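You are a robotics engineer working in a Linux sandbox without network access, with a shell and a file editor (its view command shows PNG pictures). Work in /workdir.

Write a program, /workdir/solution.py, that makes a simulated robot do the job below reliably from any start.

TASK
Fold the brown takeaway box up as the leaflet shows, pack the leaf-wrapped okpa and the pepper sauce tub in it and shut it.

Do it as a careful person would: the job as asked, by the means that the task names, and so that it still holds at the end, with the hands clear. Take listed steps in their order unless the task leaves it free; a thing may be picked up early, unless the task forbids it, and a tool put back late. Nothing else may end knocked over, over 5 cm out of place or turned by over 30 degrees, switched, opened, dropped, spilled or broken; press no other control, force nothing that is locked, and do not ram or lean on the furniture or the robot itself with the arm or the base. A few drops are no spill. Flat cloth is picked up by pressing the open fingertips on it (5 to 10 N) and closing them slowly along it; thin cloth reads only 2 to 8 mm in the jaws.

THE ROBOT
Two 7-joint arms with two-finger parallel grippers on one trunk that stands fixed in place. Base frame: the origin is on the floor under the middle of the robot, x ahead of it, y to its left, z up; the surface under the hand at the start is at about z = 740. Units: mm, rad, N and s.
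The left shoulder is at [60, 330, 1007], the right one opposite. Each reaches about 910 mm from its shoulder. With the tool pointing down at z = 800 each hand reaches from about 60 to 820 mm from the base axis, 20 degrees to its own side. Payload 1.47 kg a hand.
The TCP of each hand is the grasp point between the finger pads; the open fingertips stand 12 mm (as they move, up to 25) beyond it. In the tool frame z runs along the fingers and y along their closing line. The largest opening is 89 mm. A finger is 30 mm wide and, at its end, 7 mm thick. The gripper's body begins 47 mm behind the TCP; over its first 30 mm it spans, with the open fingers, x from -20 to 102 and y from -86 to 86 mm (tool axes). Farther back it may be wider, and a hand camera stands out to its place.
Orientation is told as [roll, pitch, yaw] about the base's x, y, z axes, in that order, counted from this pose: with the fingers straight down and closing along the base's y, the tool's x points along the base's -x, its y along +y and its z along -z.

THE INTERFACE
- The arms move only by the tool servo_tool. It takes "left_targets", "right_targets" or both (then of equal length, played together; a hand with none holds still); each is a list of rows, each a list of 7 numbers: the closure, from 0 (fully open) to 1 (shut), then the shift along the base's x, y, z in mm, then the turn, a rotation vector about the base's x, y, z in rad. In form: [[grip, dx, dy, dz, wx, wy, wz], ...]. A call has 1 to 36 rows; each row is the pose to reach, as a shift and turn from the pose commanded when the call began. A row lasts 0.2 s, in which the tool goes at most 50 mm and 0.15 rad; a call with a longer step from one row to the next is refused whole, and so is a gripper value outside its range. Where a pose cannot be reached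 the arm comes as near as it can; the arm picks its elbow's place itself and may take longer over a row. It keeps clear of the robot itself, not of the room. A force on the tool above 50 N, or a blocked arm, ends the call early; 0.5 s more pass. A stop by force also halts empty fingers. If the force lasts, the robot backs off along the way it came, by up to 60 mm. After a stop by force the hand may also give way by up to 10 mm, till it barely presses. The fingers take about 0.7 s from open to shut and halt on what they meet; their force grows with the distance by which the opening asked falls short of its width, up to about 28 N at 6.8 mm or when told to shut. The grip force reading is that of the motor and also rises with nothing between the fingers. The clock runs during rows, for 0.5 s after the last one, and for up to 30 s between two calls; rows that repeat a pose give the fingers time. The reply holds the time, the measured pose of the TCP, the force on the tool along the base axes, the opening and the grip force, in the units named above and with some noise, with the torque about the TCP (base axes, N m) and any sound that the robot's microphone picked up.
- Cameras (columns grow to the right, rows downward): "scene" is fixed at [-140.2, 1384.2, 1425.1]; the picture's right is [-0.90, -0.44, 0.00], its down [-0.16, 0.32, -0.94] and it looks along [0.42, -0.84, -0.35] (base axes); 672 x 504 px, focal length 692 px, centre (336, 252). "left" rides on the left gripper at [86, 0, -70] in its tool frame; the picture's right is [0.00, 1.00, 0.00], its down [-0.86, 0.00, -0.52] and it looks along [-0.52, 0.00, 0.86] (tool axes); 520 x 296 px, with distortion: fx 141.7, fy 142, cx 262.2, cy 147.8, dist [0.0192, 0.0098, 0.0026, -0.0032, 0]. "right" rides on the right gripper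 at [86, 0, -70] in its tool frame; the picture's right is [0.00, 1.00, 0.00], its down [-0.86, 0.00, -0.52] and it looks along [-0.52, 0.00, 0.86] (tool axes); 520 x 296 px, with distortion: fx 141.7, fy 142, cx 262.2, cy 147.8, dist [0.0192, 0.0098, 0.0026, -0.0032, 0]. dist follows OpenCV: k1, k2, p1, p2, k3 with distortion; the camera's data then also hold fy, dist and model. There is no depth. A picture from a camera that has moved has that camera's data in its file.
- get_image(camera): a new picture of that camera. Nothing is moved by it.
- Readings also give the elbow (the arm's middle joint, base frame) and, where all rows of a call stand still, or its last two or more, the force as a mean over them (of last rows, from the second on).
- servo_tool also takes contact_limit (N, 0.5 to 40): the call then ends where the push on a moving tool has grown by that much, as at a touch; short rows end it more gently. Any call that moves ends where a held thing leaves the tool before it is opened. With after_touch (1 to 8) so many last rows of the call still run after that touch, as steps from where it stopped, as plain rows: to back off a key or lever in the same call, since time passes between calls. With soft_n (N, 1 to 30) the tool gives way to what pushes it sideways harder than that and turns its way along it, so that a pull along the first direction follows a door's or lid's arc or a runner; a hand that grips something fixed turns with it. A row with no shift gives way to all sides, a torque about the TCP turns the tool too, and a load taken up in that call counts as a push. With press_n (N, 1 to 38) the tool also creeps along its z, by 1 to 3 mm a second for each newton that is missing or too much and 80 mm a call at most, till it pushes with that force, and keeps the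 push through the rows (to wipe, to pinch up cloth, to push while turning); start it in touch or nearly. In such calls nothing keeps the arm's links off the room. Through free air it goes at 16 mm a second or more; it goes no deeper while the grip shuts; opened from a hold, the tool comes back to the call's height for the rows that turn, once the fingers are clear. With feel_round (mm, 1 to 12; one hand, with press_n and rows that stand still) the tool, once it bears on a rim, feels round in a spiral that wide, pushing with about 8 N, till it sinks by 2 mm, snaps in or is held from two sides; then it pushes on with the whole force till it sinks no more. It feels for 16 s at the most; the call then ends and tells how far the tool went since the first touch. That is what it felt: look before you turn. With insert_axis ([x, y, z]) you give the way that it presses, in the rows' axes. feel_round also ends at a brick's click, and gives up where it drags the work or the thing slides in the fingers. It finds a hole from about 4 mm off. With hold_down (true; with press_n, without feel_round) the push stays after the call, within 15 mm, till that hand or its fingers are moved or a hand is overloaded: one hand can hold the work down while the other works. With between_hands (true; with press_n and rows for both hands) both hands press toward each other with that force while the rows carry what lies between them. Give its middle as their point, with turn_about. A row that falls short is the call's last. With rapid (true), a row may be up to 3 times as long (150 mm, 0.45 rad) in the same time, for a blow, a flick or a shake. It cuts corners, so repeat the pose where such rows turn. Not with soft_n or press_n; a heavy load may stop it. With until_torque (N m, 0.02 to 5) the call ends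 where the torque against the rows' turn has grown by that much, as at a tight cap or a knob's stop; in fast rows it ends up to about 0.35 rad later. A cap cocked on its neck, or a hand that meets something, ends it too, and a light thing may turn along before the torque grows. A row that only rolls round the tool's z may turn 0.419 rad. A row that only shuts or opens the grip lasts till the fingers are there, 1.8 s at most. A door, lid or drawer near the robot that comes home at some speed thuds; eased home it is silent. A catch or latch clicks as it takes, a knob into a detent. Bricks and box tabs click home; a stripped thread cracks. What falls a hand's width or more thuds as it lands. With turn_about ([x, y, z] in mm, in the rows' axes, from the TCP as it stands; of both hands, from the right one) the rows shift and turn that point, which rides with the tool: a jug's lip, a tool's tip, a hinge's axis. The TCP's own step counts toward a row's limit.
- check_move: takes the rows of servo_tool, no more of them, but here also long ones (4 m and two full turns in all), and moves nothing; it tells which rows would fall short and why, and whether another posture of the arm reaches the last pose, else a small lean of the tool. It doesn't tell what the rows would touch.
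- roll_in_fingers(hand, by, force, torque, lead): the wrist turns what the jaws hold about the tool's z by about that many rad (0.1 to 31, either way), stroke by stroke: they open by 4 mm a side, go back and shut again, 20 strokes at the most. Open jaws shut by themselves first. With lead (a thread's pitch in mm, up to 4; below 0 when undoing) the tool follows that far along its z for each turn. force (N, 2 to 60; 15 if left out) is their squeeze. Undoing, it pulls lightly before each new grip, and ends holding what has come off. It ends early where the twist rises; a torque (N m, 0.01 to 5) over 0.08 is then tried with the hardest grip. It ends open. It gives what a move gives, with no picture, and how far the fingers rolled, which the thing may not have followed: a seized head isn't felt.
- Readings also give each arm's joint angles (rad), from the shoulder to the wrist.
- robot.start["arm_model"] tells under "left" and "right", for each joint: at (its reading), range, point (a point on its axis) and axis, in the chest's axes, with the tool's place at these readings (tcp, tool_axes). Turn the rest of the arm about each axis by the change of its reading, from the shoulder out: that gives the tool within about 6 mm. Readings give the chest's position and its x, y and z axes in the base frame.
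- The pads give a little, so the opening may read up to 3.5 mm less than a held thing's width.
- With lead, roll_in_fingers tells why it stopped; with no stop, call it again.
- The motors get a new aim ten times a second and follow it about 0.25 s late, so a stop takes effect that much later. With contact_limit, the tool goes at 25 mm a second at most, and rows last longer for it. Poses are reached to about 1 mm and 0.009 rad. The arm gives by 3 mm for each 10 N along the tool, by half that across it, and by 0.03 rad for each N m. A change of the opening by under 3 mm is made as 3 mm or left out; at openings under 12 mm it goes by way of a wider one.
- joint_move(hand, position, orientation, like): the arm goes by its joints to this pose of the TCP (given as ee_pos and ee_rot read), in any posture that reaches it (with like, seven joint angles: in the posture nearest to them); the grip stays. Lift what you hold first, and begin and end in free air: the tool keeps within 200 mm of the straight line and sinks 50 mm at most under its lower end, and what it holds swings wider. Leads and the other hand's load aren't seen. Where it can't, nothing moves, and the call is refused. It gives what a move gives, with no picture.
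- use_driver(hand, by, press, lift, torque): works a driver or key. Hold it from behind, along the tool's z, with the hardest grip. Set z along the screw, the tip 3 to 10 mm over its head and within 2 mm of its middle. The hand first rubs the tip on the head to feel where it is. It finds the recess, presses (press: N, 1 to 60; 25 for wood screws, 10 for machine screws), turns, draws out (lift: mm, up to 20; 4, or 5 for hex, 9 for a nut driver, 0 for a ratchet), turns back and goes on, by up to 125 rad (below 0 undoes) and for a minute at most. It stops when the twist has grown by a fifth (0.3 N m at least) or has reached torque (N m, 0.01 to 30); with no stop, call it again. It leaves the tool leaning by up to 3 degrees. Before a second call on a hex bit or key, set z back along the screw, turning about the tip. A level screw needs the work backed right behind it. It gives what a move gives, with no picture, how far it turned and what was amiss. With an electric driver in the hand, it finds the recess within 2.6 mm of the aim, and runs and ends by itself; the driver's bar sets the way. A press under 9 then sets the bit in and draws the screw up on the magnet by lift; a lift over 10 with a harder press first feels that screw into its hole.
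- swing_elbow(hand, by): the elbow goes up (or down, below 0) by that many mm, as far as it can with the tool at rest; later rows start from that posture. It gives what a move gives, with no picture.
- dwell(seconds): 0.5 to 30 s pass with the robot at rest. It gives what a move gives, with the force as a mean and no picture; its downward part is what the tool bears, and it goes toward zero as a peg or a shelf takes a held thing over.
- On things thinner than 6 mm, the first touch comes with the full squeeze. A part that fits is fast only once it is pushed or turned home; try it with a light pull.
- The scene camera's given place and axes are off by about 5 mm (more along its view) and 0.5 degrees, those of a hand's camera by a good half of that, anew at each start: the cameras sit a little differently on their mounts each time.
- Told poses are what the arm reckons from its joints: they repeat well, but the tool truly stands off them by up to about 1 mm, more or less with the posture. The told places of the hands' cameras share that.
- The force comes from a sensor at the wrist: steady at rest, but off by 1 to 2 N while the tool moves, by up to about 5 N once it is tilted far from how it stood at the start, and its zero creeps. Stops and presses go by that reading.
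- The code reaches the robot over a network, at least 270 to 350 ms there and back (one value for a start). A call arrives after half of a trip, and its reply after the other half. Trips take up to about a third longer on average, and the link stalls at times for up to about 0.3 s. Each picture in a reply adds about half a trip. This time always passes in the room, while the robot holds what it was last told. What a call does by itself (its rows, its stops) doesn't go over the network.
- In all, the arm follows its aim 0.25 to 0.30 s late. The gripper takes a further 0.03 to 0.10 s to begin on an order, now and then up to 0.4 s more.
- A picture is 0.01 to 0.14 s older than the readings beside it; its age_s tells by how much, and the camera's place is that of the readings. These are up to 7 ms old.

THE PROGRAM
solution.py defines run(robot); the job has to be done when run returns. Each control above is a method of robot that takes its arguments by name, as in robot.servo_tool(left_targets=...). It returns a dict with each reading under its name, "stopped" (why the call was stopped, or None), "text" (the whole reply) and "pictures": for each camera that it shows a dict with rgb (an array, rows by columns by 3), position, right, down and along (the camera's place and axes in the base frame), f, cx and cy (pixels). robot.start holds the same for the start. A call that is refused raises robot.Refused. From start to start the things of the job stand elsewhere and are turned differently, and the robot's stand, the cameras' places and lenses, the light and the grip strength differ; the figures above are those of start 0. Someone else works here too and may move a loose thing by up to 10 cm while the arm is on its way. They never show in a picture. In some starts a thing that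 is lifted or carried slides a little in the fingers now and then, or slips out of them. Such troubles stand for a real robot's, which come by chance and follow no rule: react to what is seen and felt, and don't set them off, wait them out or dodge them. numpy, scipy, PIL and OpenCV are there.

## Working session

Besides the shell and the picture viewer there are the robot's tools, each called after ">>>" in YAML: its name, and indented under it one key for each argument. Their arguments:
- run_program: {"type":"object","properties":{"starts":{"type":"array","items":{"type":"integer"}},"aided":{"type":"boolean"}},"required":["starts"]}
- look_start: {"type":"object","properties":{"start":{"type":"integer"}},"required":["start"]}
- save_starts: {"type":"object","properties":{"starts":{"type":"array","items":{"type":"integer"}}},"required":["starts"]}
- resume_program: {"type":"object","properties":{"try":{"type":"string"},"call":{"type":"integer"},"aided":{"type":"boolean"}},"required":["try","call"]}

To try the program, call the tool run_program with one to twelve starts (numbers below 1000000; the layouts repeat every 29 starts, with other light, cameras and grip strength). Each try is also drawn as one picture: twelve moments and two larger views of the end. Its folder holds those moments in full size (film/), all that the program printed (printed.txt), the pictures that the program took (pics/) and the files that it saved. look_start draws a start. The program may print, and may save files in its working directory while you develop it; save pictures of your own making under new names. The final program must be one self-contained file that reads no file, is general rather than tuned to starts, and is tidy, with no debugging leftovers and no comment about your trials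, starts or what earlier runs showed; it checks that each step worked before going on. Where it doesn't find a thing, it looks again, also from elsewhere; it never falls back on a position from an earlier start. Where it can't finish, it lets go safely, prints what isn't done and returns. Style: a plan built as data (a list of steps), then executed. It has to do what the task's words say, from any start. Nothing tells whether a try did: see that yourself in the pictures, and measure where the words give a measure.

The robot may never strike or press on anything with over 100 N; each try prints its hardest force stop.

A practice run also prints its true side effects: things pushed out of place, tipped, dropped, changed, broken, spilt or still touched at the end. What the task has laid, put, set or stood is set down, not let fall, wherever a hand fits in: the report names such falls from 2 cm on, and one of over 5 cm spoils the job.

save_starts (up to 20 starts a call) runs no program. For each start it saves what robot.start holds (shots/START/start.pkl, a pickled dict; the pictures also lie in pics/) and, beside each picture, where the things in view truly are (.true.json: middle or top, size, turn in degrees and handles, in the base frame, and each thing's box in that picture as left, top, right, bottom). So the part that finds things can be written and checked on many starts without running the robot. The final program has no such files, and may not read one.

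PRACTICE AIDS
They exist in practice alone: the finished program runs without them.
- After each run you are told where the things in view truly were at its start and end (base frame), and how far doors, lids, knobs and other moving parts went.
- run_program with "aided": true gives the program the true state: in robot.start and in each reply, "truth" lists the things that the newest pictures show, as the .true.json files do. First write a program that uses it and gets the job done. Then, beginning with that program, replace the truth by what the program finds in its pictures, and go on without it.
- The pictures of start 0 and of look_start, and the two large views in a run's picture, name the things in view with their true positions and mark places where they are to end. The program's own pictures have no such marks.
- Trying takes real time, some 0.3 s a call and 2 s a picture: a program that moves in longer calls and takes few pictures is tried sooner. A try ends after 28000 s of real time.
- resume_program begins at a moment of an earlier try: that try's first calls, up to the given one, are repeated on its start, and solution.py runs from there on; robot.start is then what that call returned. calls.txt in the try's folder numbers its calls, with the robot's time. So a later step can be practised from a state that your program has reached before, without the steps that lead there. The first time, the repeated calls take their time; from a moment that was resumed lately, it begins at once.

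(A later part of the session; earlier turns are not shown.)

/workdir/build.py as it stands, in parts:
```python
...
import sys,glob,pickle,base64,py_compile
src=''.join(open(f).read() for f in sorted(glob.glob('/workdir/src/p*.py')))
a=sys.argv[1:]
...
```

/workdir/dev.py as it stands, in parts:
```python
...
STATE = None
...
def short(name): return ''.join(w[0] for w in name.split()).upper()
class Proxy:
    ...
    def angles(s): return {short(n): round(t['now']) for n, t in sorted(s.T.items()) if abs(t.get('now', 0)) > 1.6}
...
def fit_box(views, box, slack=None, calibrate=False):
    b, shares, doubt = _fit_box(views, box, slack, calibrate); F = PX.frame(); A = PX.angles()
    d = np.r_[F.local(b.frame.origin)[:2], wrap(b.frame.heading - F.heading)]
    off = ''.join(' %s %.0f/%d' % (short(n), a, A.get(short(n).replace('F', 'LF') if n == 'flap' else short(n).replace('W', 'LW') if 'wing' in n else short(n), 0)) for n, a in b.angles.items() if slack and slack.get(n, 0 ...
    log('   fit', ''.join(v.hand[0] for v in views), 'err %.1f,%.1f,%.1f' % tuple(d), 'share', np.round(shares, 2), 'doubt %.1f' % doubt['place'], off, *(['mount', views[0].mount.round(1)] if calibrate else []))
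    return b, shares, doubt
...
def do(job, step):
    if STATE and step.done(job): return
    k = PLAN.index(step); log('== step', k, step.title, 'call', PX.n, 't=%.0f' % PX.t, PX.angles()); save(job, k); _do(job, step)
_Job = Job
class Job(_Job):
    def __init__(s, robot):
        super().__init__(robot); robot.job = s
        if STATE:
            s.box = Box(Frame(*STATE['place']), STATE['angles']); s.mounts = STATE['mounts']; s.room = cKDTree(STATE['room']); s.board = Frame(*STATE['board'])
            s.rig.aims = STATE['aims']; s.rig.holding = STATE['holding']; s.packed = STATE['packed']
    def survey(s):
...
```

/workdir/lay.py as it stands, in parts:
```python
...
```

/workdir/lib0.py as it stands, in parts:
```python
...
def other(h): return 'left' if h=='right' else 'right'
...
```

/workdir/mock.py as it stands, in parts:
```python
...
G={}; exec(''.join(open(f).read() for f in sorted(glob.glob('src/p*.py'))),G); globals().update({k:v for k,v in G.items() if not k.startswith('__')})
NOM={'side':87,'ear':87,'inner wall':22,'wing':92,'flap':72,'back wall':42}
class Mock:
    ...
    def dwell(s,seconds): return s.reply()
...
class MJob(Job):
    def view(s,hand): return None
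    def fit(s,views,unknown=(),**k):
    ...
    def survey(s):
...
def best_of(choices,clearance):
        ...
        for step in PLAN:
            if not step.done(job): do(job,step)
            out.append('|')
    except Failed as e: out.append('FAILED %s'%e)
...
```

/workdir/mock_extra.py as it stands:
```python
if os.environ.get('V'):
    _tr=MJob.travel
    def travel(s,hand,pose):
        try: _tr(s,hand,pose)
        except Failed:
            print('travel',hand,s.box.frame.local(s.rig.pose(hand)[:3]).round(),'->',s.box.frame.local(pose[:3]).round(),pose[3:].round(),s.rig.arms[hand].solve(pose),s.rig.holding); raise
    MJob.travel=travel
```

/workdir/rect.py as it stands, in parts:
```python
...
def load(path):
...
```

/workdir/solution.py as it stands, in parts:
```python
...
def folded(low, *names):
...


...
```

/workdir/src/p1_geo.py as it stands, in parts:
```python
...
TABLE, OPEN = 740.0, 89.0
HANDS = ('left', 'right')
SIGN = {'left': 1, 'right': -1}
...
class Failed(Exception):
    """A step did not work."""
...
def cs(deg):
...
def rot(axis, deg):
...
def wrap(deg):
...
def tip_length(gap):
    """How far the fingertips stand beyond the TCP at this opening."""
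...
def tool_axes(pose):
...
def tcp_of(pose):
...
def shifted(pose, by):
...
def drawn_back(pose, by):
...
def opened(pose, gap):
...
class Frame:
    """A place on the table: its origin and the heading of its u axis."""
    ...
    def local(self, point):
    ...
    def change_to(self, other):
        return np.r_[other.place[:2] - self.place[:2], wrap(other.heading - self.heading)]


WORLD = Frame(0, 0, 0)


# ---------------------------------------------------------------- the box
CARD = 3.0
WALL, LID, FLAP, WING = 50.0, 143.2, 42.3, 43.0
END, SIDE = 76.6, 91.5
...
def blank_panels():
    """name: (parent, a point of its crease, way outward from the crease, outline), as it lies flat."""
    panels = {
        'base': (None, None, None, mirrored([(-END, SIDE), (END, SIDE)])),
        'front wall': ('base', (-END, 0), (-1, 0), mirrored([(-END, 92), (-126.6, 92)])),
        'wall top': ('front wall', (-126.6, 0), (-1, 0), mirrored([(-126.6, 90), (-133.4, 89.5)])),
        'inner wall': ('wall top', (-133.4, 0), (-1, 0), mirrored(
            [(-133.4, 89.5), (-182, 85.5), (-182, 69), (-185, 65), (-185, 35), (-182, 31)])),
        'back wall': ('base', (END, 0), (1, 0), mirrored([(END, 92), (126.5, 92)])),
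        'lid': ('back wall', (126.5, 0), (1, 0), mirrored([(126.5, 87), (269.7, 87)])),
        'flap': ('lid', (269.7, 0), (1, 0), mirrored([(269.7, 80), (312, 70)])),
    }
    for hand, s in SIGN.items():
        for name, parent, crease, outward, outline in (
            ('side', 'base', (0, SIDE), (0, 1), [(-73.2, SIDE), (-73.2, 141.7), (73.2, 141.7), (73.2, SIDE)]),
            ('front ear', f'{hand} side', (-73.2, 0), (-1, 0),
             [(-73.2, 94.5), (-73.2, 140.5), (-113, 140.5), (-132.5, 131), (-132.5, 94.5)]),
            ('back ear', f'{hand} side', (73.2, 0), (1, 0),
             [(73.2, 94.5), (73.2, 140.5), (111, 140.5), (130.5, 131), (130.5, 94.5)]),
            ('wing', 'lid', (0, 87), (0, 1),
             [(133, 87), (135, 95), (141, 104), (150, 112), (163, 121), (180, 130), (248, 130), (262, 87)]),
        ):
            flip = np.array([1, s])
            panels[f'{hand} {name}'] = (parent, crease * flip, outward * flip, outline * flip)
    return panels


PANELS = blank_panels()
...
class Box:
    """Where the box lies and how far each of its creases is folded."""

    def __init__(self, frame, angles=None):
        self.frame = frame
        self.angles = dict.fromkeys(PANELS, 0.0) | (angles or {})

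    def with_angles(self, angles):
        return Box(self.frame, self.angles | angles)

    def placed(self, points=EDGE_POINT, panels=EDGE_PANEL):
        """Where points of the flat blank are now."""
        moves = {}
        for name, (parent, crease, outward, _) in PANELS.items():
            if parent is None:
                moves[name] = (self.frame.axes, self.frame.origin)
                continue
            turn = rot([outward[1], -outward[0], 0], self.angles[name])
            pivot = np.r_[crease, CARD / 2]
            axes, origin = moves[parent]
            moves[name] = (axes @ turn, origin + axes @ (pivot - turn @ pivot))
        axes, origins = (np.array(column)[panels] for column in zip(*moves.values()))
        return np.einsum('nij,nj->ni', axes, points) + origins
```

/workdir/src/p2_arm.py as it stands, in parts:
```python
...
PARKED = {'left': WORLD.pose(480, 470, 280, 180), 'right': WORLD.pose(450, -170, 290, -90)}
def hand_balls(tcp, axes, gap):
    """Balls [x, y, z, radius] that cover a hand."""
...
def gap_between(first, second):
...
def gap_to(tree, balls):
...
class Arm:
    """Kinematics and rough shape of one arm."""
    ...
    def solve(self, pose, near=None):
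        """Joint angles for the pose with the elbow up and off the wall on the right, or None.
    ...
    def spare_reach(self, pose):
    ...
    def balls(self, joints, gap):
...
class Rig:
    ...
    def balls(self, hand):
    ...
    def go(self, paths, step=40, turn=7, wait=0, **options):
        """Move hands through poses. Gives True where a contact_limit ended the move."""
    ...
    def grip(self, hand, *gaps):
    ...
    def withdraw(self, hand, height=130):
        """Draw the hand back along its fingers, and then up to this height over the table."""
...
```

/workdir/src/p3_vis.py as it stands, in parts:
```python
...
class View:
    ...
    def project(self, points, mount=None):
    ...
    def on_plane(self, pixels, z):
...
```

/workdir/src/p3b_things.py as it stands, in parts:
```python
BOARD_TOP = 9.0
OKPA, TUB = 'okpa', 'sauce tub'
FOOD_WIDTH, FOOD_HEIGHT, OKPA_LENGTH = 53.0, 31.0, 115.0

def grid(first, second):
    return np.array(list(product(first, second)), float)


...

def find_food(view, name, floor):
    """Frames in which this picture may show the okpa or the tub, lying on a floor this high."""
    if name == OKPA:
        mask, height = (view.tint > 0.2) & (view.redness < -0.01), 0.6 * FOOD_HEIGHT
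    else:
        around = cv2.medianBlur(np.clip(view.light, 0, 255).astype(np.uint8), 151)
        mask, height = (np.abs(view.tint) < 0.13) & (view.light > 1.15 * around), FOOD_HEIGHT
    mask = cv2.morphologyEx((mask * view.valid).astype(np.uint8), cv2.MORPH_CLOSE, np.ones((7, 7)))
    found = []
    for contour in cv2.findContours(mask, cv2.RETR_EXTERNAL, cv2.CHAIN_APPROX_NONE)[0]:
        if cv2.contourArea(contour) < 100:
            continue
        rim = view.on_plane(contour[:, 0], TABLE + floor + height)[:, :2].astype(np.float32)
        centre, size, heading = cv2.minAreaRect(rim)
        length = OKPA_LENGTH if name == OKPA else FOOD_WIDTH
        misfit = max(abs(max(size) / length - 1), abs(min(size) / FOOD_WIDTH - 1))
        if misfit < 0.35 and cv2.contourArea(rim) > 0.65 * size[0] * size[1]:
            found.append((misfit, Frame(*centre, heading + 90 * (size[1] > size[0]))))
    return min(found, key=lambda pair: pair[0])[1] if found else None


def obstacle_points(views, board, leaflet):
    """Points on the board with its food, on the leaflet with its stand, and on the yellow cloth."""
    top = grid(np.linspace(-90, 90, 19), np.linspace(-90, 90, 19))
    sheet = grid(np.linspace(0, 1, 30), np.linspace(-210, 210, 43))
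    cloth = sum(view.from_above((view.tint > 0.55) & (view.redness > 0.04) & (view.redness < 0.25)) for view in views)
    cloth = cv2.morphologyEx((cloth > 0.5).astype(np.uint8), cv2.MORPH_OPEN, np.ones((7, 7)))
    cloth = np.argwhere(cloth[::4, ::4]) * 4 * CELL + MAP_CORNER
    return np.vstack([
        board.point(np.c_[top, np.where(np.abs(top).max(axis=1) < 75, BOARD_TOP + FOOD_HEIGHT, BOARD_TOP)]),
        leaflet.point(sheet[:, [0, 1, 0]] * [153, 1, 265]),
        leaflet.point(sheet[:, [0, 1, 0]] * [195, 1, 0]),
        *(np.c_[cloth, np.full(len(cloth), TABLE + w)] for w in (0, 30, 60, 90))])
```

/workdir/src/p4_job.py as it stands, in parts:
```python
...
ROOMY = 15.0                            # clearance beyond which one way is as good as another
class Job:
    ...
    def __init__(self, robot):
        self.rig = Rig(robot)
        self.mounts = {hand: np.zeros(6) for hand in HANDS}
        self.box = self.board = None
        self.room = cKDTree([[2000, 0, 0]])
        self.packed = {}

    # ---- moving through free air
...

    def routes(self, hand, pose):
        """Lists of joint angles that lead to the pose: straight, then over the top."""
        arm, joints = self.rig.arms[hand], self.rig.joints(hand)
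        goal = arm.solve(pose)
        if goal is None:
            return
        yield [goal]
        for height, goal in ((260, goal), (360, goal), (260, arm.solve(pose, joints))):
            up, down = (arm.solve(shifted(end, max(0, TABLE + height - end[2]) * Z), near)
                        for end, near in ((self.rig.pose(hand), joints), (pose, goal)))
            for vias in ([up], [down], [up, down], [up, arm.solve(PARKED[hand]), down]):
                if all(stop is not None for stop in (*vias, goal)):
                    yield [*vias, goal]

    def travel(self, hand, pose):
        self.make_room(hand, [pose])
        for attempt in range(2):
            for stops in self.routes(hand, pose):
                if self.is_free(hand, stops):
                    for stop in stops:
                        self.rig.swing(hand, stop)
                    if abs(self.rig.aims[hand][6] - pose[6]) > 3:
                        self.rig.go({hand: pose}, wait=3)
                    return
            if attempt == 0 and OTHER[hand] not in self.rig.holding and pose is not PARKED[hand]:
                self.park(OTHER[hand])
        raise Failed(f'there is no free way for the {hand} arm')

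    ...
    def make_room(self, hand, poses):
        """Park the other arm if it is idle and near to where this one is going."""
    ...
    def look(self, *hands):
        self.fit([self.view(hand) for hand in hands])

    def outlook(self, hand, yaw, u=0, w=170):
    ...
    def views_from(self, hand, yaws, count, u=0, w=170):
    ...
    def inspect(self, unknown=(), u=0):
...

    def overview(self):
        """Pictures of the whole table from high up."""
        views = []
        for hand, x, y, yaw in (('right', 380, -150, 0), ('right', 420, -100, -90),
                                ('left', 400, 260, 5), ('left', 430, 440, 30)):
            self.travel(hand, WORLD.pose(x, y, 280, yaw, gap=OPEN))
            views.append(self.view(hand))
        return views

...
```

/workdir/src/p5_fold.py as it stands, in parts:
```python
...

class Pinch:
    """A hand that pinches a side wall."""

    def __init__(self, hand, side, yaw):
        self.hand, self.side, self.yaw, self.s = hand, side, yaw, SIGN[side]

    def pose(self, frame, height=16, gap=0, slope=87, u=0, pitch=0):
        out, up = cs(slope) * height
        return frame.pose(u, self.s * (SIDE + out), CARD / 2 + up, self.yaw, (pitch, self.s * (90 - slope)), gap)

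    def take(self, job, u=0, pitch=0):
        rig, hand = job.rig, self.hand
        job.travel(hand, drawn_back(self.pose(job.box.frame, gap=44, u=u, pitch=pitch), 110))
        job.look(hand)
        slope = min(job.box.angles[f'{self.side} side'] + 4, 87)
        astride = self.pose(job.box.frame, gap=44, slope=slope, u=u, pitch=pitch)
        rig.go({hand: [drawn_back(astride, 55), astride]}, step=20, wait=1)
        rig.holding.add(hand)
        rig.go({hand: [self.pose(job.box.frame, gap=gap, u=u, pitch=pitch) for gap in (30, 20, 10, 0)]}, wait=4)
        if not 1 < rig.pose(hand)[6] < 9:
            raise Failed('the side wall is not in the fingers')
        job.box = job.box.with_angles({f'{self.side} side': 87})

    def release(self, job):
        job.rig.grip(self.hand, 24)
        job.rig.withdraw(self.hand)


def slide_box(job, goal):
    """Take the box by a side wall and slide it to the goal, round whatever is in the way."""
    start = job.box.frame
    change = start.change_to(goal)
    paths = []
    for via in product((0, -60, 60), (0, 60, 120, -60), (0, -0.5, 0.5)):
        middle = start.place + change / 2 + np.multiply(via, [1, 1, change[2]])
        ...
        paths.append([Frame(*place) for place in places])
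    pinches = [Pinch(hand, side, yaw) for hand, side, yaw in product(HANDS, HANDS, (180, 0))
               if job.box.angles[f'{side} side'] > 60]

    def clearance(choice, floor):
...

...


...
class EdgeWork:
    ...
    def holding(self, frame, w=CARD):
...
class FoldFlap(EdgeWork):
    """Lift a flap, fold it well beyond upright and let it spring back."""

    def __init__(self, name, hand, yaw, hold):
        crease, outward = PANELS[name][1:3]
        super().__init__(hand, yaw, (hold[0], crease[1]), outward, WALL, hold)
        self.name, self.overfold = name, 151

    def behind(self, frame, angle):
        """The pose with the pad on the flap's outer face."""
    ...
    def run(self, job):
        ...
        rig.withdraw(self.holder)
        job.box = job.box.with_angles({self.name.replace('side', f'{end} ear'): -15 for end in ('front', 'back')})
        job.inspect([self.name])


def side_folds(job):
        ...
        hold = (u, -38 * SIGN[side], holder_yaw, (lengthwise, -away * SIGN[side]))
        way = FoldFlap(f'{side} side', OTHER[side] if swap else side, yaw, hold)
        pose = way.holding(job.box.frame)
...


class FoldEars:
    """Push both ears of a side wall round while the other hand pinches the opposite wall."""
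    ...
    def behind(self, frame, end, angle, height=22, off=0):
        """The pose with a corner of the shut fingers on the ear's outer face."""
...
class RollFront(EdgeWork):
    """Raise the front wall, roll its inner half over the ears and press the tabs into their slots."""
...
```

```bash
cd /workdir && cat > ed.py <<'E'
def sub(f,a,b,n=1):
    f='/workdir/'+(f if '.' in f else __import__('glob').glob('/workdir/src/'+f+'_*.py')[0][9:])
    s=open(f).read(); assert a in s,(f,a); open(f,'w').write(s.replace(a,b) if n==0 else s.replace(a,b,n))
def between(f,a,z,b):
    f='/workdir/'+(f if '.' in f else __import__('glob').glob('/workdir/src/'+f+'_*.py')[0][9:])
    s=open(f).read(); i=s.index(a); j=s.index(z,i) if z else len(s); open(f,'w').write(s[:i]+b+s[j:])
E
python3 - <<'E'
from ed import *
# ---- box: the base may be tipped about the back crease
sub('p1',"'base': (None, None, None,","'base': (None, (END, 0), (-1, 0),")
sub('p1','''        moves = {}
        for name, (parent, crease, outward, _) in PANELS.items():
            if parent is None:
                moves[name] = (self.frame.axes, self.frame.origin)
                continue
''','''        moves = {None: (self.frame.axes, self.frame.origin)}
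        for name, (parent, crease, outward, _) in PANELS.items():
''')
sub('p1','zip(*moves.values()))','zip(*map(moves.get, PANELS)))')
sub('p1','''each of its creases is folded."""''','''each panel is folded; the base's angle is its tilt off the table."""''')
between('p5','class Pinch:','def slide_box','''class Pinch:
    """A hand that pinches a side wall at u, leaning by pitch, while the tray is tipped by tilt."""

    def __init__(self, hand, side, yaw, tilt=0, pitch=0, u=0):
        self.hand, self.side, self.yaw, self.tilt, self.pitch, self.u = hand, side, yaw, tilt, pitch, u

    def pose(self, frame, height=16, gap=0, slope=88):
        s, (out, up) = SIGN[self.side], cs(slope) * height
        point = [END, 0, CARD / 2] + rot(Y, self.tilt) @ [self.u - END, s * (SIDE + out), up]
        return frame.pose(*point, self.yaw, (self.pitch, s * (90 - slope)), gap)

    def take(self, job, height=16):
        rig, hand, name = job.rig, self.hand, f'{self.side} side'
        job.travel(hand, drawn_back(self.pose(job.box.frame, height, 44), 110))
        job.look(hand)
        astride = self.pose(job.box.frame, height, 44, min(job.box.angles[name] + 4, 88))
        rig.go({hand: [drawn_back(astride, 55), astride]}, step=20, wait=1)
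        rig.holding.add(hand)
        rig.go({hand: [self.pose(job.box.frame, height, gap) for gap in (30, 20, 10, 0)]}, wait=4)
        if not 1 < rig.pose(hand)[6] < 9:
            raise Failed('the side wall is not in the fingers')
        job.box = job.box.with_angles({name: max(87, job.box.angles[name])})

    def release(self, job):
        job.rig.grip(self.hand, 24)
        job.rig.withdraw(self.hand)


''')
sub('p5','''    pinches = [Pinch(hand, side, yaw) for hand''','''    pinches = [Pinch(hand, side, yaw, job.box.angles['base']) for hand''')
sub('p5','''    def __init__(self, name, hand, yaw, hold):
        crease, outward = PANELS[name][1:3]
        super().__init__(hand, yaw, (hold[0], crease[1]), outward, WALL, hold)
        self.name, self.overfold = name, 151
''','''    def __init__(self, name, hand, yaw, u, hold):
        crease, outward = PANELS[name][1:3]
        length, self.overfold = {'side': (WALL, 151), 'wing': (WING, 162), 'flap': (FLAP, 128)}[name.split()[-1]]
        super().__init__(hand, yaw, (u, crease[1]), outward, length, hold)
        self.name = name
''')
sub('p5','''        job.box = job.box.with_angles({self.name.replace('side', f'{end} ear'): -15 for end in ('front', 'back')})
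        job.inspect([self.name])''','''        job.box = job.box.with_angles({ear: -15 for ear, (parent, *_) in PANELS.items() if parent == self.name})
        job.inspect([self.name], 0.7 * self.crease[0])''')
sub('p5',"else side, yaw, hold)","else side, yaw, u, hold)")
sub('p4','''        self.fit([self.view(hand) for hand in hands])
''','''        expected = self.box.frame
        self.fit([self.view(hand) for hand in hands])
        if expected.distance_to(self.box.frame) > 30:
            raise Failed('the box has moved')
''')
sub('p1','''wrap(other.heading - self.heading)]
''','''wrap(other.heading - self.heading)]

    def distance_to(self, other):
        """About how far the box's ends go on the way from here to there."""
        return np.linalg.norm(self.change_to(other) * [1, 1, 2.5])
''')
sub('p4',"        self.packed = {}\n","        self.packed = set()\n")
E
cat > src/p6_lid.py <<'E'
class TipTray:
    """Pinch a side wall and tip the tray about the back crease: to the first tilt, and after a while to the last."""

    def __init__(self, hand, side, tilts):
        self.hand, self.side, self.tilts = hand, side, tilts

    def pinch(self, tilt):
        return Pinch(self.hand, self.side, 180, tilt, tilt - max(self.tilts) / 2, 25)

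    def poses(self, frame):
        return [{self.hand: drawn_back(self.pinch(tilt).pose(frame, 22, 44), back)}
                for tilt, back in product(self.tilts, (0, 110))]

    def run(self, job):
        self.pinch(self.tilts[0]).take(job, 22)
        for first, last in pairwise(self.tilts):
            path = [self.pinch(tilt).pose(job.box.frame, 22.5) for tilt in np.linspace(first, last, 24)]
            job.rig.go({self.hand: path}, wait=2)
            if last > 80:
                job.rig.dwell(9)
                job.box = job.box.with_angles({'back wall': self.tilts[-1]})
        job.box = job.box.with_angles({'base': self.tilts[-1]})
        self.pinch(self.tilts[-1]).release(job)
        job.inspect(['base', 'back wall'], 100)


def tray_tips(*tilts):
    return lambda job: [TipTray(hand, side, (job.box.angles['base'], *tilts)) for hand, side in product(HANDS, HANDS)]


def lid_folds(name, u, yaws, hold):
    """The ways to fold a flap of the lid, which has to lie on the table for it."""
    def ways(job):
        if job.box.angles['base'] < job.box.angles['back wall'] / 2:
            return tray_tips(job.box.angles['back wall'])(job)
        return [FoldFlap(name, 'left', yaw, u, hold) for yaw in yaws]
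    return ways


E
cat > src/p7_plan.py <<'E'
# ---------------------------------------------------------------- the plan
# ways(job) gives the ways to do a step, station is where the box best lies for it (x, y, heading),
# and the step is done when the panels' angles are within their ranges and the food is in the box.
Step = namedtuple('Step', 'title ways station angles food', defaults=({}, ()))
UP, SQUARE = (65, 115), (78, 104)
ACROSS, ALONG = (430, 215, 0), (450, 110, 85)

PLAN = [
    Step('raise the sides', side_folds, ACROSS, {'left side': UP, 'right side': UP}),
    Step('turn the right ears in', lambda job: [FoldEars('right')], ACROSS, {'right front ear': UP, 'right back ear': UP}),
    Step('turn the left ears in', lambda job: [FoldEars('left')], ACROSS, {'left front ear': UP, 'left back ear': UP}),
    Step('raise the front wall and lock it', lambda job: [RollFront()], (485, 205, 10),
         {'front wall': SQUARE, 'wall top': SQUARE, 'inner wall': SQUARE}),
    Step('raise the back wall', tray_tips(90, 46), ALONG, {'back wall': (30, 95)}),
    Step('fold the flap', lid_folds('flap', 269.7, (90, -90), (165, 54, -90, (-20, 0))), ALONG, {'flap': (58, 100)}),
    Step('fold the right wing', lid_folds('right wing', 205, (180,), (175, 54, -90, (-25, 0))), ALONG,
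         {'right wing': (83, 115)}),
    Step('fold the left wing', lid_folds('left wing', 205, (180,), (200, -45, -90, (-30, -5))), ALONG,
         {'left wing': (83, 115)}),
    Step('set the tray down', tray_tips(0), ALONG, {'base': (-8, 8)}),
]


def is_done(job, step):
    return job.packed >= set(step.food) and all(
        low <= job.box.angles[name] <= high for name, (low, high) in step.angles.items())


def stations(job, station):
    """Places for the box, the best first: where it lies if that is near the station, then round the station."""
    here = job.box.frame
    if max(job.box.angles['left side'], job.box.angles['right side']) < UP[0]:
        return [here]
    best = Frame(*station)
    offsets = product(range(-60, 101, 20), range(-80, 121, 20), range(-30, 31, 10))
    frames = sorted((Frame(*best.place + offset) for offset in offsets), key=best.distance_to)
    return [here, *frames] if here.distance_to(best) < 60 else frames


def do(job, step):
    """Choose a place and a way with room enough, bring the box there and work on it."""
    def clearance(choice, floor):
        frame, way = choice
        least = ROOMY if frame is job.box.frame else job.room.query(Box(frame, job.box.angles).placed())[0].min() - 5
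        return min(least, job.clearance(way.poses(frame), floor)) if least > floor else least

    frame, way = best_of(product(stations(job, step.station), step.ways(job)), clearance)
    for _ in range(3):
        if job.box.frame.distance_to(frame) > 12:
            slide_box(job, frame)
    way.run(job)


def run(robot):
    job = Job(robot)
    job.survey()
    for step in PLAN:
        for _ in range(2):
            if not is_done(job, step):
                do(job, step)
        if not is_done(job, step):
            print('not done', step.title)
            return
E
python3 - <<'E'
from ed import *
sub('dev.py',"    if STATE and step.done(job): return\n","")
sub('dev.py',"s.packed = STATE['packed']","s.packed = set(STATE['packed'])")
sub('dev.py',"short(n).replace('F', 'LF') if n == 'flap' else short(n).replace('W', 'LW') if 'wing' in n else short(n), 0))","short(n).replace('F', 'LF') if n == 'flap' else short(n).replace('W', 'LW') if 'wing' in n else short(n), PX.T['brown takeaway box']['tilt'] if n == 'base' and PX.T else 0))")
sub('mock.py',"            if not step.done(job): do(job,step)\n","            for _ in range(2):\n                if not is_done(job,step): do(job,step)\n            assert is_done(job,step),step.title\n")
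sub('mock.py',"'back wall':42}","'back wall':46}")
E
cat > t3.py <<'E'
import glob
exec(''.join(open(f).read() for f in sorted(glob.glob('src/p*.py'))))
A={n:89 for n in PANELS if 'side' in n or 'ear' in n or n in('front wall','wall top','inner wall')}
def dense(box):
    P=[];N=[]
    for k,(n,(*_,o)) in enumerate(PANELS.items()):
        o=np.array(o,np.float32); g=grid(np.arange(o[:,0].min(),o[:,0].max()+1,3),np.arange(o[:,1].min(),o[:,1].max()+1,3))
        g=[p for p in g if cv2.pointPolygonTest(o,tuple(p),False)>=0]; P+=[(*p,1.5) for p in g]; N+=[k]*len(g)
    return box.placed(np.array(P),np.array(N))
def gap(pose,pts,skip=0):
    b=hand_balls(tcp_of(pose),tool_axes(pose),pose[6]); b=b[b[:,3]>skip]; return round(gap_to(cKDTree(pts),b)),round((b[:,2]-b[:,3]).min()-TABLE)
if __name__=='__main__':
  for t in (42,53):
    box=Box(WORLD,A|{'base':t,'back wall':t}); pts=dense(box); pts=pts[pts[:,2]>TABLE+8]
    for hold in ((165,54,-90,(-20,0)),(175,54,-90,(-25,0)),(200,-45,-90,(-30,-5))):
        print(t,hold,gap(FoldFlap('flap','left',90,269.7,hold).holding(WORLD),pts))
    for n in ('left wing','right wing'):
        w=FoldFlap(n,'left',180,205,hold); print(n,[gap(w.behind(WORLD,a),pts) for a in (15,90,162)])
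  T=TipTray('left','left',(0,90,46))
  for t in (0,46,90):
    pts=dense(Box(WORLD,A|{'base':t,'back wall':t})); print(t,[gap(T.pinch(t).pose(WORLD,22,g),pts,18) for g in (44,0)],gap(T.pinch(t).pose(WORLD,22,44),pts))
E
python3 t3.py; timeout 500 python3 mock.py 0 1 6 11 14 20 23 25
```

```text
42 (165, 54, -90, (-20, 0)) (1, 1)
42 (175, 54, -90, (-25, 0)) (3, 1)
42 (200, -45, -90, (-30, -5)) (5, 1)
left wing [(83, 8), (83, 33), (83, 10)]
right wing [(82, 8), (82, 33), (82, 10)]
53 (165, 54, -90, (-20, 0)) (3, 1)
53 (175, 54, -90, (-25, 0)) (2, 1)
53 (200, -45, -90, (-30, -5)) (10, 1)
left wing [(76, 8), (77, 33), (76, 10)]
right wing [(75, 8), (76, 33), (75, 10)]
0 [(12, 62), (13, 62)] (12, 15)
46 [(12, 119), (13, 120)] (12, 53)
90 [(12, 37), (13, 38)] (12, 37)
0 492,151,9 l>l y180 h180/22 430,215,0 r>r y180 h-90/22 <ll> | 430,215,0 | 450,215,0 <ll> | 485,205,10 <ll> | 450,110,85 <ll> FAILED there is no free way for the left arm worst [15. 53.] J 41 2s
1 605,177,121 r>l y180 h90/10 430,215,0 r>r y180 h-90/22 <ll> | 430,215,0 | 450,215,0 <ll> | 485,205,10 <ll> | 450,110,85 <ll> FAILED there is no free way for the left arm worst [15. 99.] J 42 3s
6 364,241,-9 l>l y180 h180/22 430,255,0 r>r y180 h-90/23 <ll> | 410,215,10 <ll> | 430,255,0 <ll> | 485,225,10 <ll> | 470,170,85 <ll> | 450,110,85 <ll> | 450,110,85 | 430,110,65 <ll> | 430,110,65 | worst [11. 15.] J 58 7s
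11 401,245,-4 l>l y180 h180/22 401,245,-4 r>r y180 h-90/23 | 401,245,-4 | 450,215,0 <ll> | 485,225,10 <ll> | 430,170,65 <ll> | 450,110,85 <ll> | 450,110,85 | 430,110,65 <ll> | 430,110,65 | worst [ 3. 16.] J 59 5s
14 521,270,-6 l>l y180 h180/22 430,215,0 r>r y180 h-90/22 <ll> | 430,215,0 | 450,235,0 <ll> | 485,205,10 <ll> | 450,110,85 <ll> FAILED there is no free way for the left arm worst [15. 32.] J 41 3s
20 411,222,31 r>r y180 h180/22 430,215,0 l>l y180 h90/22 <lr> | 430,235,0 <ll> | 450,215,0 <ll> | 485,205,10 <ll> | 450,110,85 <ll> FAILED there is no free way for the left arm worst [15. 24.] J 43 3s
23 443,226,-15 l>l y180 h180/22 443,226,-15 r>r y180 h-90/22 | 443,226,-15 | 443,226,-15 | 485,205,10 <ll> | 450,150,85 <ll> FAILED there is no free way for the left arm worst [15. 41.] J 36 2s
25 392,147,3 l>l y180 h180/22 430,215,0 r>r y180 h-90/22 <ll> | 430,235,0 <ll> | 450,215,0 <ll> | 485,205,10 <ll> | 410,150,85 <ll> FAILED there is no free way for the left arm worst [15. 34.] J 42 4s
```

```bash
cd /workdir && V=1 python3 mock.py 20; cat > t4.py <<'E'
from t3 import *
import pickle
start=pickle.load(open('shots/20/start.pkl','rb')); arms={h:Arm(start,h) for h in HANDS}
F=Frame(450,110,85)
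trees=[]
for t in (42,53):
    pts=dense(Box(F,A|{'base':t,'back wall':t})); trees.append(cKDTree(pts[pts[:,2]>TABLE+8]))
for name,u0,yaw in (('flap',269.7,90),('flap',269.7,-90),('right wing',205,180),('left wing',205,180),('left wing',205,0),('right wing',205,0)):
    res=[]
    w=FoldFlap(name,'left',yaw,u0,(0,0,0,(0,0))); L=[]
    for p in w.poses(F):
        j=arms['left'].solve(p['left']); L.append(None if j is None else arms['left'].balls(j,44))
    if any(l is None for l in L): print(name,yaw,'noik'); continue
    for u,v,hy,lu,lv in product((150,165,180,200),(-50,-30,0,30,50),(-90,0),(-10,-20,-30),(-12,0,12)):
        w.hold=(u,v,hy,(lu,lv)); q=w.holding(F); j=arms['right'].solve(q)
        if j is None: continue
        B=arms['right'].balls(j,0); B2=arms['right'].balls(arms['right'].solve(w.holding(F,110)),0)
        a=min(gap_to(t,B) for t in trees); b=min(min(gap_between(B,l) for l in L),gap_between(B2,L[-1]))
        res.append((round(min(a+8,b)),round(a),round(b),w.hold))
    print(name,yaw,*sorted(res,reverse=True)[:4])
E
python3 t4.py
```

```text
travel left [  0.  94. 130.] -> [-53. -96. 101.] [265.  -2. -45.  44.] [ 0.42217575  1.01700693  0.71704687  1.07812929 -1.02563987  1.93259607
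  2.55449937] set()
20 411,222,31 r>r y180 h180/22 430,215,0 l>l y180 h90/22 <lr> | 430,235,0 <ll> | 450,215,0 <ll> | 485,205,10 <ll> | 450,110,85 <ll> FAILED there is no free way for the left arm worst [15. 24.] J 43 3sTraceback (most recent call last):
  File "/workdir/t4.py", line 17, in <module>
    B=arms['right'].balls(j,0); B2=arms['right'].balls(arms['right'].solve(w.holding(F,110)),0)
                                   ~~~~~~~~~~~~~~~~~~~^^^^^^^^^^^^^^^^^^^^^^^^^^^^^^^^^^^^^^^^^
  File "<string>", line 291, in balls
  File "<string>", line 234, in chain
TypeError: unsupported operand type(s) for -: 'NoneType' and 'float'
```

```bash
cd /workdir && sed -i "s/B2=arms\['right'\].balls(arms\['right'\].solve(w.holding(F,110)),0)/j2=arms['right'].solve(w.holding(F,110)); B2=arms['right'].balls(j if j2 is None else j2,0)+(j2 is None)*np.array([0,0,0,500])/" t4.py && python3 t4.py; cat > t5.py <<'E'
from t3 import *
import pickle
start=pickle.load(open('shots/20/start.pkl','rb')); arms={h:Arm(start,h) for h in HANDS}
for F in (Frame(450,110,85),Frame(485,205,10)):
  for hand,side in product(HANDS,HANDS):
    T=TipTray(hand,side,(0,46,90)); print(F.place,hand,side)
    for p in T.poses(F)[::1]:
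        j=arms[hand].solve(p[hand]); print('   ',None if j is None else j.round(1),round(arms[hand].spare_reach(p[hand])),end='')
    print()
E
python3 t5.py
```

```text
flap 90 (31, 24, 31, (180, 50, -90, (-10, 12))) (28, 40, 28, (200, 50, -90, (-10, 12))) (27, 19, 30, (200, 50, -90, (-20, 12))) (24, 16, 26, (150, 0, -90, (-20, -12)))
flap -90 noik
right wing 180 (30, 24, 30, (180, 50, -90, (-10, 12))) (30, 22, 31, (200, 50, -90, (-20, 0))) (27, 19, 49, (200, 50, -90, (-20, 12))) (25, 17, 29, (200, 30, -90, (-20, 12)))
left wing 180 noik
left wing 0 noik
right wing 0 (30, 24, 30, (180, 50, -90, (-10, 12))) (30, 22, 31, (200, 50, -90, (-20, 0))) (27, 19, 49, (200, 50, -90, (-20, 12))) (25, 17, 29, (200, 30, -90, (-20, 12)))
[450. 110.  85.] left left
    None 221    None 164    [-1.4  0.5  1.8  2.7 -0.8  0.7  2.5] 140    [-1.8  0.7  2.3  2.6 -0.5  1.1  2.4] 171    [-1.8  0.5  1.6  2.8  0.4  0.6  1. ] 130    [-2.3  0.5  1.9  2.6  0.3  1.   1. ] 163
[450. 110.  85.] left right
    [ 0.2  1.   0.7  1.4 -1.   1.7  2.6] 70    [ 0.4  1.   0.7  1.1 -1.   1.9  2.6] 22    [-0.5  0.6  1.   2.  -0.6  0.9  2.2] 163    [-0.7  0.5  1.2  1.8 -0.5  1.2  2.2] 137    [-0.9  0.7  0.9  2.   0.3  0.8  1.2] 170    [-1.1  0.6  1.   1.9  0.3  1.1  1.2] 144
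[450. 110.  85.] right left
    [ 0.3  0.6  0.4  2.4 -0.8 -0.5 -0.1] 203    [-0.6  0.4  1.5  2.5  1.8  0.  -2.4] 141    [ 0.6  0.6  0.5  1.7 -0.4  0.9 -0.2] 99    [ 0.5  0.5  0.7  1.6 -0.4  1.2 -0.2] 78    None -112    None -187
[450. 110.  85.] right right
    [ 0.1  0.8  0.7  1.8  0.8  0.3 -1.8] 143    [-0.3  0.6  0.8  2.   0.7  0.4 -1.7] 181    [ 0.6  1.   0.4  0.9 -0.3  1.3 -0.6] -12    None -33    None -196    None -266
[485. 205.  10.] left left
    None 60    None -15    [-1.1  0.5  1.2  2.2 -0.6  0.8  0.7] 219    [-1.4  0.5  1.6  2.1 -0.5  1.1  0.6] 192    [-0.3  1.2  0.6  0.7 -0.3  2.   0.3] -4    None -82
[485. 205.  10.] left right
    None 185    [-0.9  0.5  1.7  2.6 -1.7  1.1  2.2] 144    [-0.4  0.6  0.9  1.9 -0.6  1.   1. ] 140    [-0.5  0.5  1.1  1.7 -0.5  1.2  0.9] 115    None -59    None -133
[485. 205.  10.] right left
    [ 1.   1.   0.2  1.2 -1.3  0.8  1.8] 35    [ 1.   0.8  0.4  1.5 -1.3  1.   1.8] 71    None -109    None -129    None -284    None -352
[485. 205.  10.] right right
    [ 0.5  0.7  0.4  1.9 -1.8  0.6  2.2] 194    [ 0.2  0.4  0.8  2.2 -1.7  0.7  2.1] 245    [ 0.5  0.9  0.4  1.2 -0.3  1.1  0.7] 16    [ 0.5  0.8  0.4  1.  -0.3  1.4  0.7] -2    None -186    None -257
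```

```bash
cd /workdir && python3 - <<'E'
from ed import *
between('p4','    def routes(','    def travel(','''    def routes(self, hand, pose):
        """Lists of joint angles that lead to the pose: straight, then over the top."""
        arm, joints = self.rig.arms[hand], self.rig.joints(hand)

        def above(end, height, near):
            stops = (arm.solve(shifted(end, rise * Z), near) for rise in np.arange(TABLE + height - end[2], 0, -40))
            return next((stop for stop in stops if stop is not None), near)

        for height, near in ((260, None), (360, None), (260, joints), (360, joints)):
            goal, parked = arm.solve(pose, near), arm.solve(PARKED[hand])
            if goal is not None:
                up, down = above(self.rig.pose(hand), height, joints), above(pose, height, goal)
                yield from ([*vias, goal] for vias in ([], [up], [down], [up, down], [up, parked, down]))

''')
between('p6','class TipTray:','def lid_folds','''class TipTray:
    """Pinch a side wall and tip the tray about the back crease, through these tilts."""

    def __init__(self, hand, side, yaw, tilts):
        self.hand, self.side, self.yaw, self.tilts = hand, side, yaw, tilts

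    def pinch(self, tilt):
        camera_on_top = self.yaw == 180
        return Pinch(self.hand, self.side, self.yaw, tilt, tilt - max(self.tilts) * (0.5 if camera_on_top else 0.3), 25)

    def poses(self, frame):
        return [{self.hand: drawn_back(self.pinch(tilt).pose(frame, 22, 44), back)}
                for tilt, back in (*product(self.tilts, [0]), (self.tilts[0], 110), (self.tilts[-1], 60))]

    def run(self, job):
        self.pinch(self.tilts[0]).take(job, 22)
        for first, last in pairwise(self.tilts):
            path = [self.pinch(tilt).pose(job.box.frame, 22.5) for tilt in np.linspace(first, last, 24)]
            job.rig.go({self.hand: path}, wait=2)
            if last > 80:
                job.rig.dwell(9)
                job.box = job.box.with_angles({'back wall': self.tilts[-1]})
        job.box = job.box.with_angles({'base': self.tilts[-1]})
        self.pinch(self.tilts[-1]).release(job)
        job.inspect(['base', 'back wall'], 100)


def tray_tips(*tilts):
    return lambda job: [TipTray(hand, side, yaw, (job.box.angles['base'], *tilts))
                        for hand, side, yaw in product(HANDS, HANDS, (0, 180))]


''')
sub('p7',"(165, 54, -90, (-20, 0))","(185, 50, -90, (-12, 12))")
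sub('p7',"(175, 54, -90, (-25, 0))","(200, 50, -90, (-20, 6))")
sub('p7',"205, (180,)","205, (180, 0)",0)
sub('p7',"""{'base': (-8, 8)}),
""","""{'base': (-8, 8)}),
    Step('pack the okpa', packings(OKPA, (30, 0), (-90, 90)), ALONG, food=[OKPA]),
    Step('pack the sauce tub', packings(TUB, (-30, 0), (0, 180)), ALONG, food=[TUB]),
    Step('shut the lid', lambda job: [ShutLid()], ALONG, {'back wall': SQUARE, 'lid': SQUARE}),
""")
between('p3b','BOARD_TOP =','def grid','''BOARD_TOP, FOOD_HEIGHT = 9.0, 32.0
Food = namedtuple('Food', 'name squeeze shape')


def rounded_shape(length, width, roundness, levels):
    """Points on a body whose sections at these heights are superellipses of these scales."""
    circle = cs(np.arange(0, 360, 10)).T
    ring = np.sign(circle) * np.abs(circle) ** roundness * [length / 2, width / 2]
    return np.vstack([np.c_[ring * scale, np.full(len(ring), w)] for w, scale in levels])


# squeeze is the opening to ask of the jaws: the okpa is soft and takes only a light grip.
OKPA = Food('okpa', 48.5, rounded_shape(115, 53, 0.55, ((3, 0.85), (10, 0.98), (16, 1), (24, 0.95), (31, 0.75))))
TUB = Food('sauce tub', 49.0, rounded_shape(53, 53, 1, ((31, 1),)))


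''')
between('p3b','def find_food','def obstacle_points','''def find_food(view, food, floor):
    """Where this picture shows the okpa (a green loaf) or the tub (by its white lid), or None.

    floor(frame) tells how high the ground is at a place.
    """
    if food is OKPA:
        mask = (view.tint > 0.12) & (view.redness < -0.01)
    else:
        around = cv2.medianBlur(np.clip(view.light, 0, 255).astype(np.uint8), 151)
        mask = (np.abs(view.tint) < 0.13) & (view.light > 1.15 * around)
    mask = cv2.morphologyEx((mask * view.valid).astype(np.uint8), cv2.MORPH_OPEN, np.ones((3, 3)))
    mask = cv2.morphologyEx(mask, cv2.MORPH_CLOSE, np.ones((9, 9)))
    ways, found = cs(np.arange(0, 360, 10)), []
    for contour in cv2.findContours(mask, cv2.RETR_EXTERNAL, cv2.CHAIN_APPROX_NONE)[0]:
        if cv2.contourArea(contour) < 100:
            continue
        rim = view.on_plane(contour[:, 0], TABLE + FOOD_HEIGHT)[:, :2].astype(np.float32)
        centre, size, heading = cv2.minAreaRect(rim)
        rough = Frame(*centre, heading + 90 * (size[1] > size[0]))
        shape, extent = food.shape + floor(rough) * Z, (contour[:, 0] @ ways).max(axis=0) + 0.5
        fit = least_squares(lambda place: (view.project(Frame(*place).point(shape)) @ ways).max(axis=0) - extent,
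                            rough.place, loss='soft_l1', max_nfev=20)
        area = cv2.contourArea(cv2.convexHull(view.project(Frame(*fit.x).point(shape)).astype(np.float32)))
        misfit = np.abs(fit.fun).mean() / np.sqrt(max(area, 1))
        if misfit < 0.07 and cv2.contourArea(contour) > 0.65 * area:
            found.append((misfit, Frame(*fit.x)))
    return min(found, key=lambda pair: pair[0])[1] if found else None


''')
E
cat >> src/p6_lid.py <<'E'
class Pack:
    """Pick up a piece of food and set it down at a spot (u, v) in the tray."""

    LOW, HIGH = 62, 125

    def __init__(self, food, spot, hand, yaw):
        self.food, self.spot, self.hand, self.yaw = food, spot, hand, yaw

    def over_spot(self, frame, w):
        return frame.pose(*self.spot, w, self.yaw, gap=self.food.squeeze)

    def poses(self, frame):
        return [{self.hand: self.over_spot(frame, w)} for w in (10, self.HIGH)]

    def grasp(self, job, place):
        """The pose low over the food from which the hand has the shortest turn to the spot."""
        arm, goal = job.rig.arms[self.hand], self.over_spot(job.box.frame, self.LOW)
        turns = [0, 180] if self.food is OKPA else goal[3] - place.heading + np.array([0, 45, -45, 90, -90])
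        poses = [place.pose(0, 0, self.LOW, turn, gap=72) for turn in turns]
        for pose in sorted(poses, key=lambda pose: abs(wrap(pose[3] - goal[3]))):
            if all(arm.solve(shifted(pose, w * Z)) is not None for w in (-50, self.HIGH - self.LOW)):
                return pose
        raise Failed(f'the {self.food.name} is out of reach')

    def pick_up(self, job):
        rig, hand = job.rig, self.hand
        place = job.seek(self.food)
        for rise in (self.HIGH - self.LOW, 0):
            pose = self.grasp(job, place)
            job.travel(hand, shifted(pose, rise * Z))
            place, before = find_food(job.view(hand), self.food, job.floor), place
            if place is None or np.linalg.norm(place.origin - before.origin) > 20:
                raise Failed(f'the {self.food.name} has moved')
        pose = self.grasp(job, place)
        down = shifted(pose, (job.floor(place) + 5 + tip_length(50) - tip_length(72) - self.LOW) * Z)
        rig.go({hand: pose}, wait=2)
        if rig.go({hand: down}, step=3, wait=1, contact_limit=4):
            raise Failed(f'something is in the way beside the {self.food.name}')
        rig.go({hand: [opened(shifted(down, 0 * Z), gap) for gap in (64, 58, 54, self.food.squeeze)]}, wait=4)
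        self.check_grip(job)

    def check_grip(self, job):
        if not self.food.squeeze + 0.6 < job.rig.pose(self.hand)[6] < 60:
            raise Failed(f'the {self.food.name} is not in the fingers')

    def run(self, job):
        rig, hand = job.rig, self.hand
        job.make_room(hand, [self.over_spot(job.box.frame, self.HIGH)])
        self.pick_up(job)
        lifted = shifted(rig.aims[hand], (TABLE + 80 - rig.aims[hand][2]) * Z)
        rig.go({hand: [lifted, self.over_spot(job.box.frame, 80)]}, step=20, turn=5, wait=2)
        self.check_grip(job)
        job.look(hand)
        rig.go({hand: self.over_spot(job.box.frame, 80)}, wait=2)
        rig.go({hand: self.over_spot(job.box.frame, 2)}, step=3, contact_limit=2)
        if rig.pose(hand)[2] > TABLE + 28:
            raise Failed(f'the {self.food.name} does not go down into the box')
        rig.grip(hand, 61)
        rig.withdraw(hand)
        job.check_packed(self.food)


def packings(food, spot, yaws):
    return lambda job: [Pack(food, spot, 'right', yaw) for yaw in yaws]


def on_lid(back, lid, along, off=0):
    """The point (u, w) this far along the lid and off it to the inside, with back wall and lid at these angles."""
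    return [END, CARD / 2] + WALL * cs(back) + along * cs(back + lid) + off * cs(back + lid + 90)


class ShutLid:
    """The left hand brings the lid over; the right one keeps the box from sliding and tucks the flap in."""

    def pushing(self, frame, back, lid, along, lean, gap):
        u, w = on_lid(back, lid, along, -4) + gap / 2 * cs(-lean)
        return frame.pose(u, 0, w, 90, (lean, 0), gap)

    def astride(self, frame, lid):
        """One finger on the lid and the other behind the back wall."""
        first, second = on_lid(90, lid, 72, -2), np.array([END + 2, 40])
        (u, w), (along, up) = (first + second) / 2, second - first
        return frame.pose(u, 0, w, 90, (-np.degrees(np.arctan2(up, along)), 0), np.hypot(along, up))

    def in_front(self, frame, u, w):
        u, w = [u, w] - 15 * cs(25)
        return frame.pose(u, 0, w, 0, (-25, 0), 50)

    def tucking(self, frame, lid, flap, along, push):
        u, w = on_lid(90, lid, LID) + along * cs(90 + lid + flap) + CARD / 2 * cs(lid + flap)
        return self.in_front(frame, u + push, w)

    def behind(self, frame):
        return frame.pose(275, 0, 100, 90, (55, 0))

    def poses(self, frame):
        return [{'left': self.behind(frame), 'right': self.in_front(frame, -110, 120)},
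                {'left': self.pushing(frame, 90, 30, 72, 40, 30), 'right': self.in_front(frame, -79, 42)},
                {'left': self.astride(frame, 78), 'right': self.tucking(frame, 77, 104, 18, 4)},
                {'left': self.astride(frame, 93), 'right': self.in_front(frame, -150, 130)}]

    def run(self, job):
        rig = job.rig
        job.travel('left', self.behind(job.box.frame))
        job.travel('right', self.in_front(job.box.frame, -110, 120))
        job.look('right', 'left')
        frame = job.box.frame
        rig.holding.update(HANDS)
        rig.go({'right': [self.in_front(frame, u, w) for u, w in ((-90, 80), (-90, 42), (-79, 42))]}, step=15)
        rig.go({'left': [self.behind(frame)] + [self.pushing(frame, *stage) for stage in (
            (40, 2, 100, 55, 0), (50, 8, 85, 55, 0), (65, 10, 72, 50, 0), (80, 12, 72, 45, 0), (88, 18, 72, 40, 0),
            (90, 30, 72, 40, 30), (90, 45, 72, 38, 70))]}, step=10, turn=4, wait=1)
        rig.go({'left': self.astride(frame, 58)}, step=5, turn=4, wait=2)
        rig.go({'right': [self.in_front(frame, -105, w) for w in (50, 85)]}, step=15)
        rig.go({'left': self.astride(frame, 66)}, step=5, turn=4, wait=2)
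        rig.go({'right': [self.tucking(frame, 66, flap, 22, push)
                          for flap, push in ((74, -4), (85, 0), (95, 2), (104, 4))]}, step=3, wait=2)
        rig.go({'right': [self.tucking(frame, lid, 104, 18, 4) for lid in (70, 74, 77)],
                'left': [self.astride(frame, lid + 1) for lid in (70, 74, 77)]}, step=2, wait=2)
        rig.go({'right': [self.in_front(frame, -85, 80), self.in_front(frame, -150, 130)]}, step=10, wait=1)
        rig.go({'left': [self.astride(frame, lid) for lid in (82, 86, 90, 93)]}, step=2, wait=2)
        rig.dwell(9)
        rig.go({'left': drawn_back(rig.aims['left'], 15)}, step=3)
        rig.withdraw('left')
        rig.holding.clear()
        job.box = job.box.with_angles({'back wall': 88, 'lid': 92, 'flap': 87})
        job.inspect(['lid'])


E
python3 - <<'E'
from ed import *
sub('p4','''    def overview(self):''','''    def floor(self, place):
        """How high the ground is at this place."""
        return BOARD_TOP if np.abs(self.board.local(place.origin)).max() < 90 else CARD

    def seek(self, food):
        """Look for a piece of food over the board, and then round it."""
        for x, y in ((0, 0), (0, 140), (-100, 0), (100, 0), (0, -120)):
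            for yaw in (-90, 0):
                pose = shifted(self.board.pose(0, 0, 190, yaw - self.board.heading, gap=OPEN), [x, y, 0])
                if self.clearance([{'right': pose}]) > 0:
                    self.travel('right', pose)
                    place = find_food(self.view('right'), food, self.floor)
                    if place is not None:
                        return place
        raise Failed(f'the {food.name} is not to be seen')

    def check_packed(self, food):
        view, = self.views_from('right', (0, -90, 90, 180), 1)
        self.fit([view])
        place = find_food(view, food, self.floor)
        if place is not None and (np.abs(self.box.frame.local(place.point(food.shape))) < [END, SIDE, 99]).all():
            self.packed.add(food.name)

    def overview(self):''')
sub('p7',"food=[OKPA]","food=[OKPA.name]"); sub('p7',"food=[TUB]","food=[TUB.name]")
E
cat > t5.py <<'E'
from t3 import *
import pickle
start=pickle.load(open('shots/20/start.pkl','rb'))
class R: pass
R.start=start; job=Job(R); ROOMY=40
job.box=Box(WORLD,A|{'base':46,'back wall':46})
for x,y,h in product((430,460,490),(110,150,190),(55,70,85)):
    F=Frame(x,y,h); o=[]
    for k,step in enumerate(PLAN[4:]):
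        job.box=Box(WORLD,A|{'base':46*(0<k<5),'back wall':46})
        o.append(max(-99,max(job.clearance(w.poses(F)) for w in step.ways(job))))
    print(x,y,h,np.round(o).astype(int))
E
python3 t5.py
```

```text
430 110 55 [ 15 -99 -34  15  15  15  15 -99]
430 110 70 [ 15   7  11 -99  15  15  15 -99]
430 110 85 [ 15  15  15 -99  15  15  15  15]
430 150 55 [ 15 -99 -99   9  15  15  15  -4]
430 150 70 [ 15 -99 -10  -4  15  15  15 -99]
430 150 85 [ 15   5  15 -99  15  15  15  15]
430 190 55 [ 15 -99 -99 -99  15  10  15 -99]
430 190 70 [ 15 -99 -99 -99  15  11  15 -99]
430 190 85 [ 15 -99 -99 -99  15  14  15  15]
460 110 55 [ 15 -99 -47  15  15  15  15 -99]
460 110 70 [15 -8  1  4 15 15 15 14]
460 110 85 [ 15  15  15 -99  15  15  15  15]
460 150 55 [ 15 -99 -99 -12  15  15  15 -99]
460 150 70 [ 15 -99 -99 -99  15  15  15 -99]
460 150 85 [ 15  -7   3 -99  15  15  15  15]
460 190 55 [ 15 -99 -99 -99  15  -8  15 -99]
460 190 70 [ 15 -99 -99 -99  15  -7  15 -99]
460 190 85 [ 15 -99 -99 -99  15  -3  15  15]
490 110 55 [ 15 -99 -99  -7  15  15  15 -99]
490 110 70 [ 15 -99 -10 -99  15  15  15  15]
490 110 85 [ 15  14  15 -99  15  15  15  15]
490 150 55 [ 15 -99 -99 -99  15   4  15 -99]
490 150 70 [ 15 -99 -99 -99  15   6  15  15]
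490 150 85 [ 15 -99 -12 -99  15   9  15  15]
490 190 55 [ 15 -99 -99 -99  15 -99  15 -99]
490 190 70 [ 15 -99 -99 -99  15 -99  15   6]
490 190 85 [ 15 -99 -99 -99  15 -99  15  15]
```

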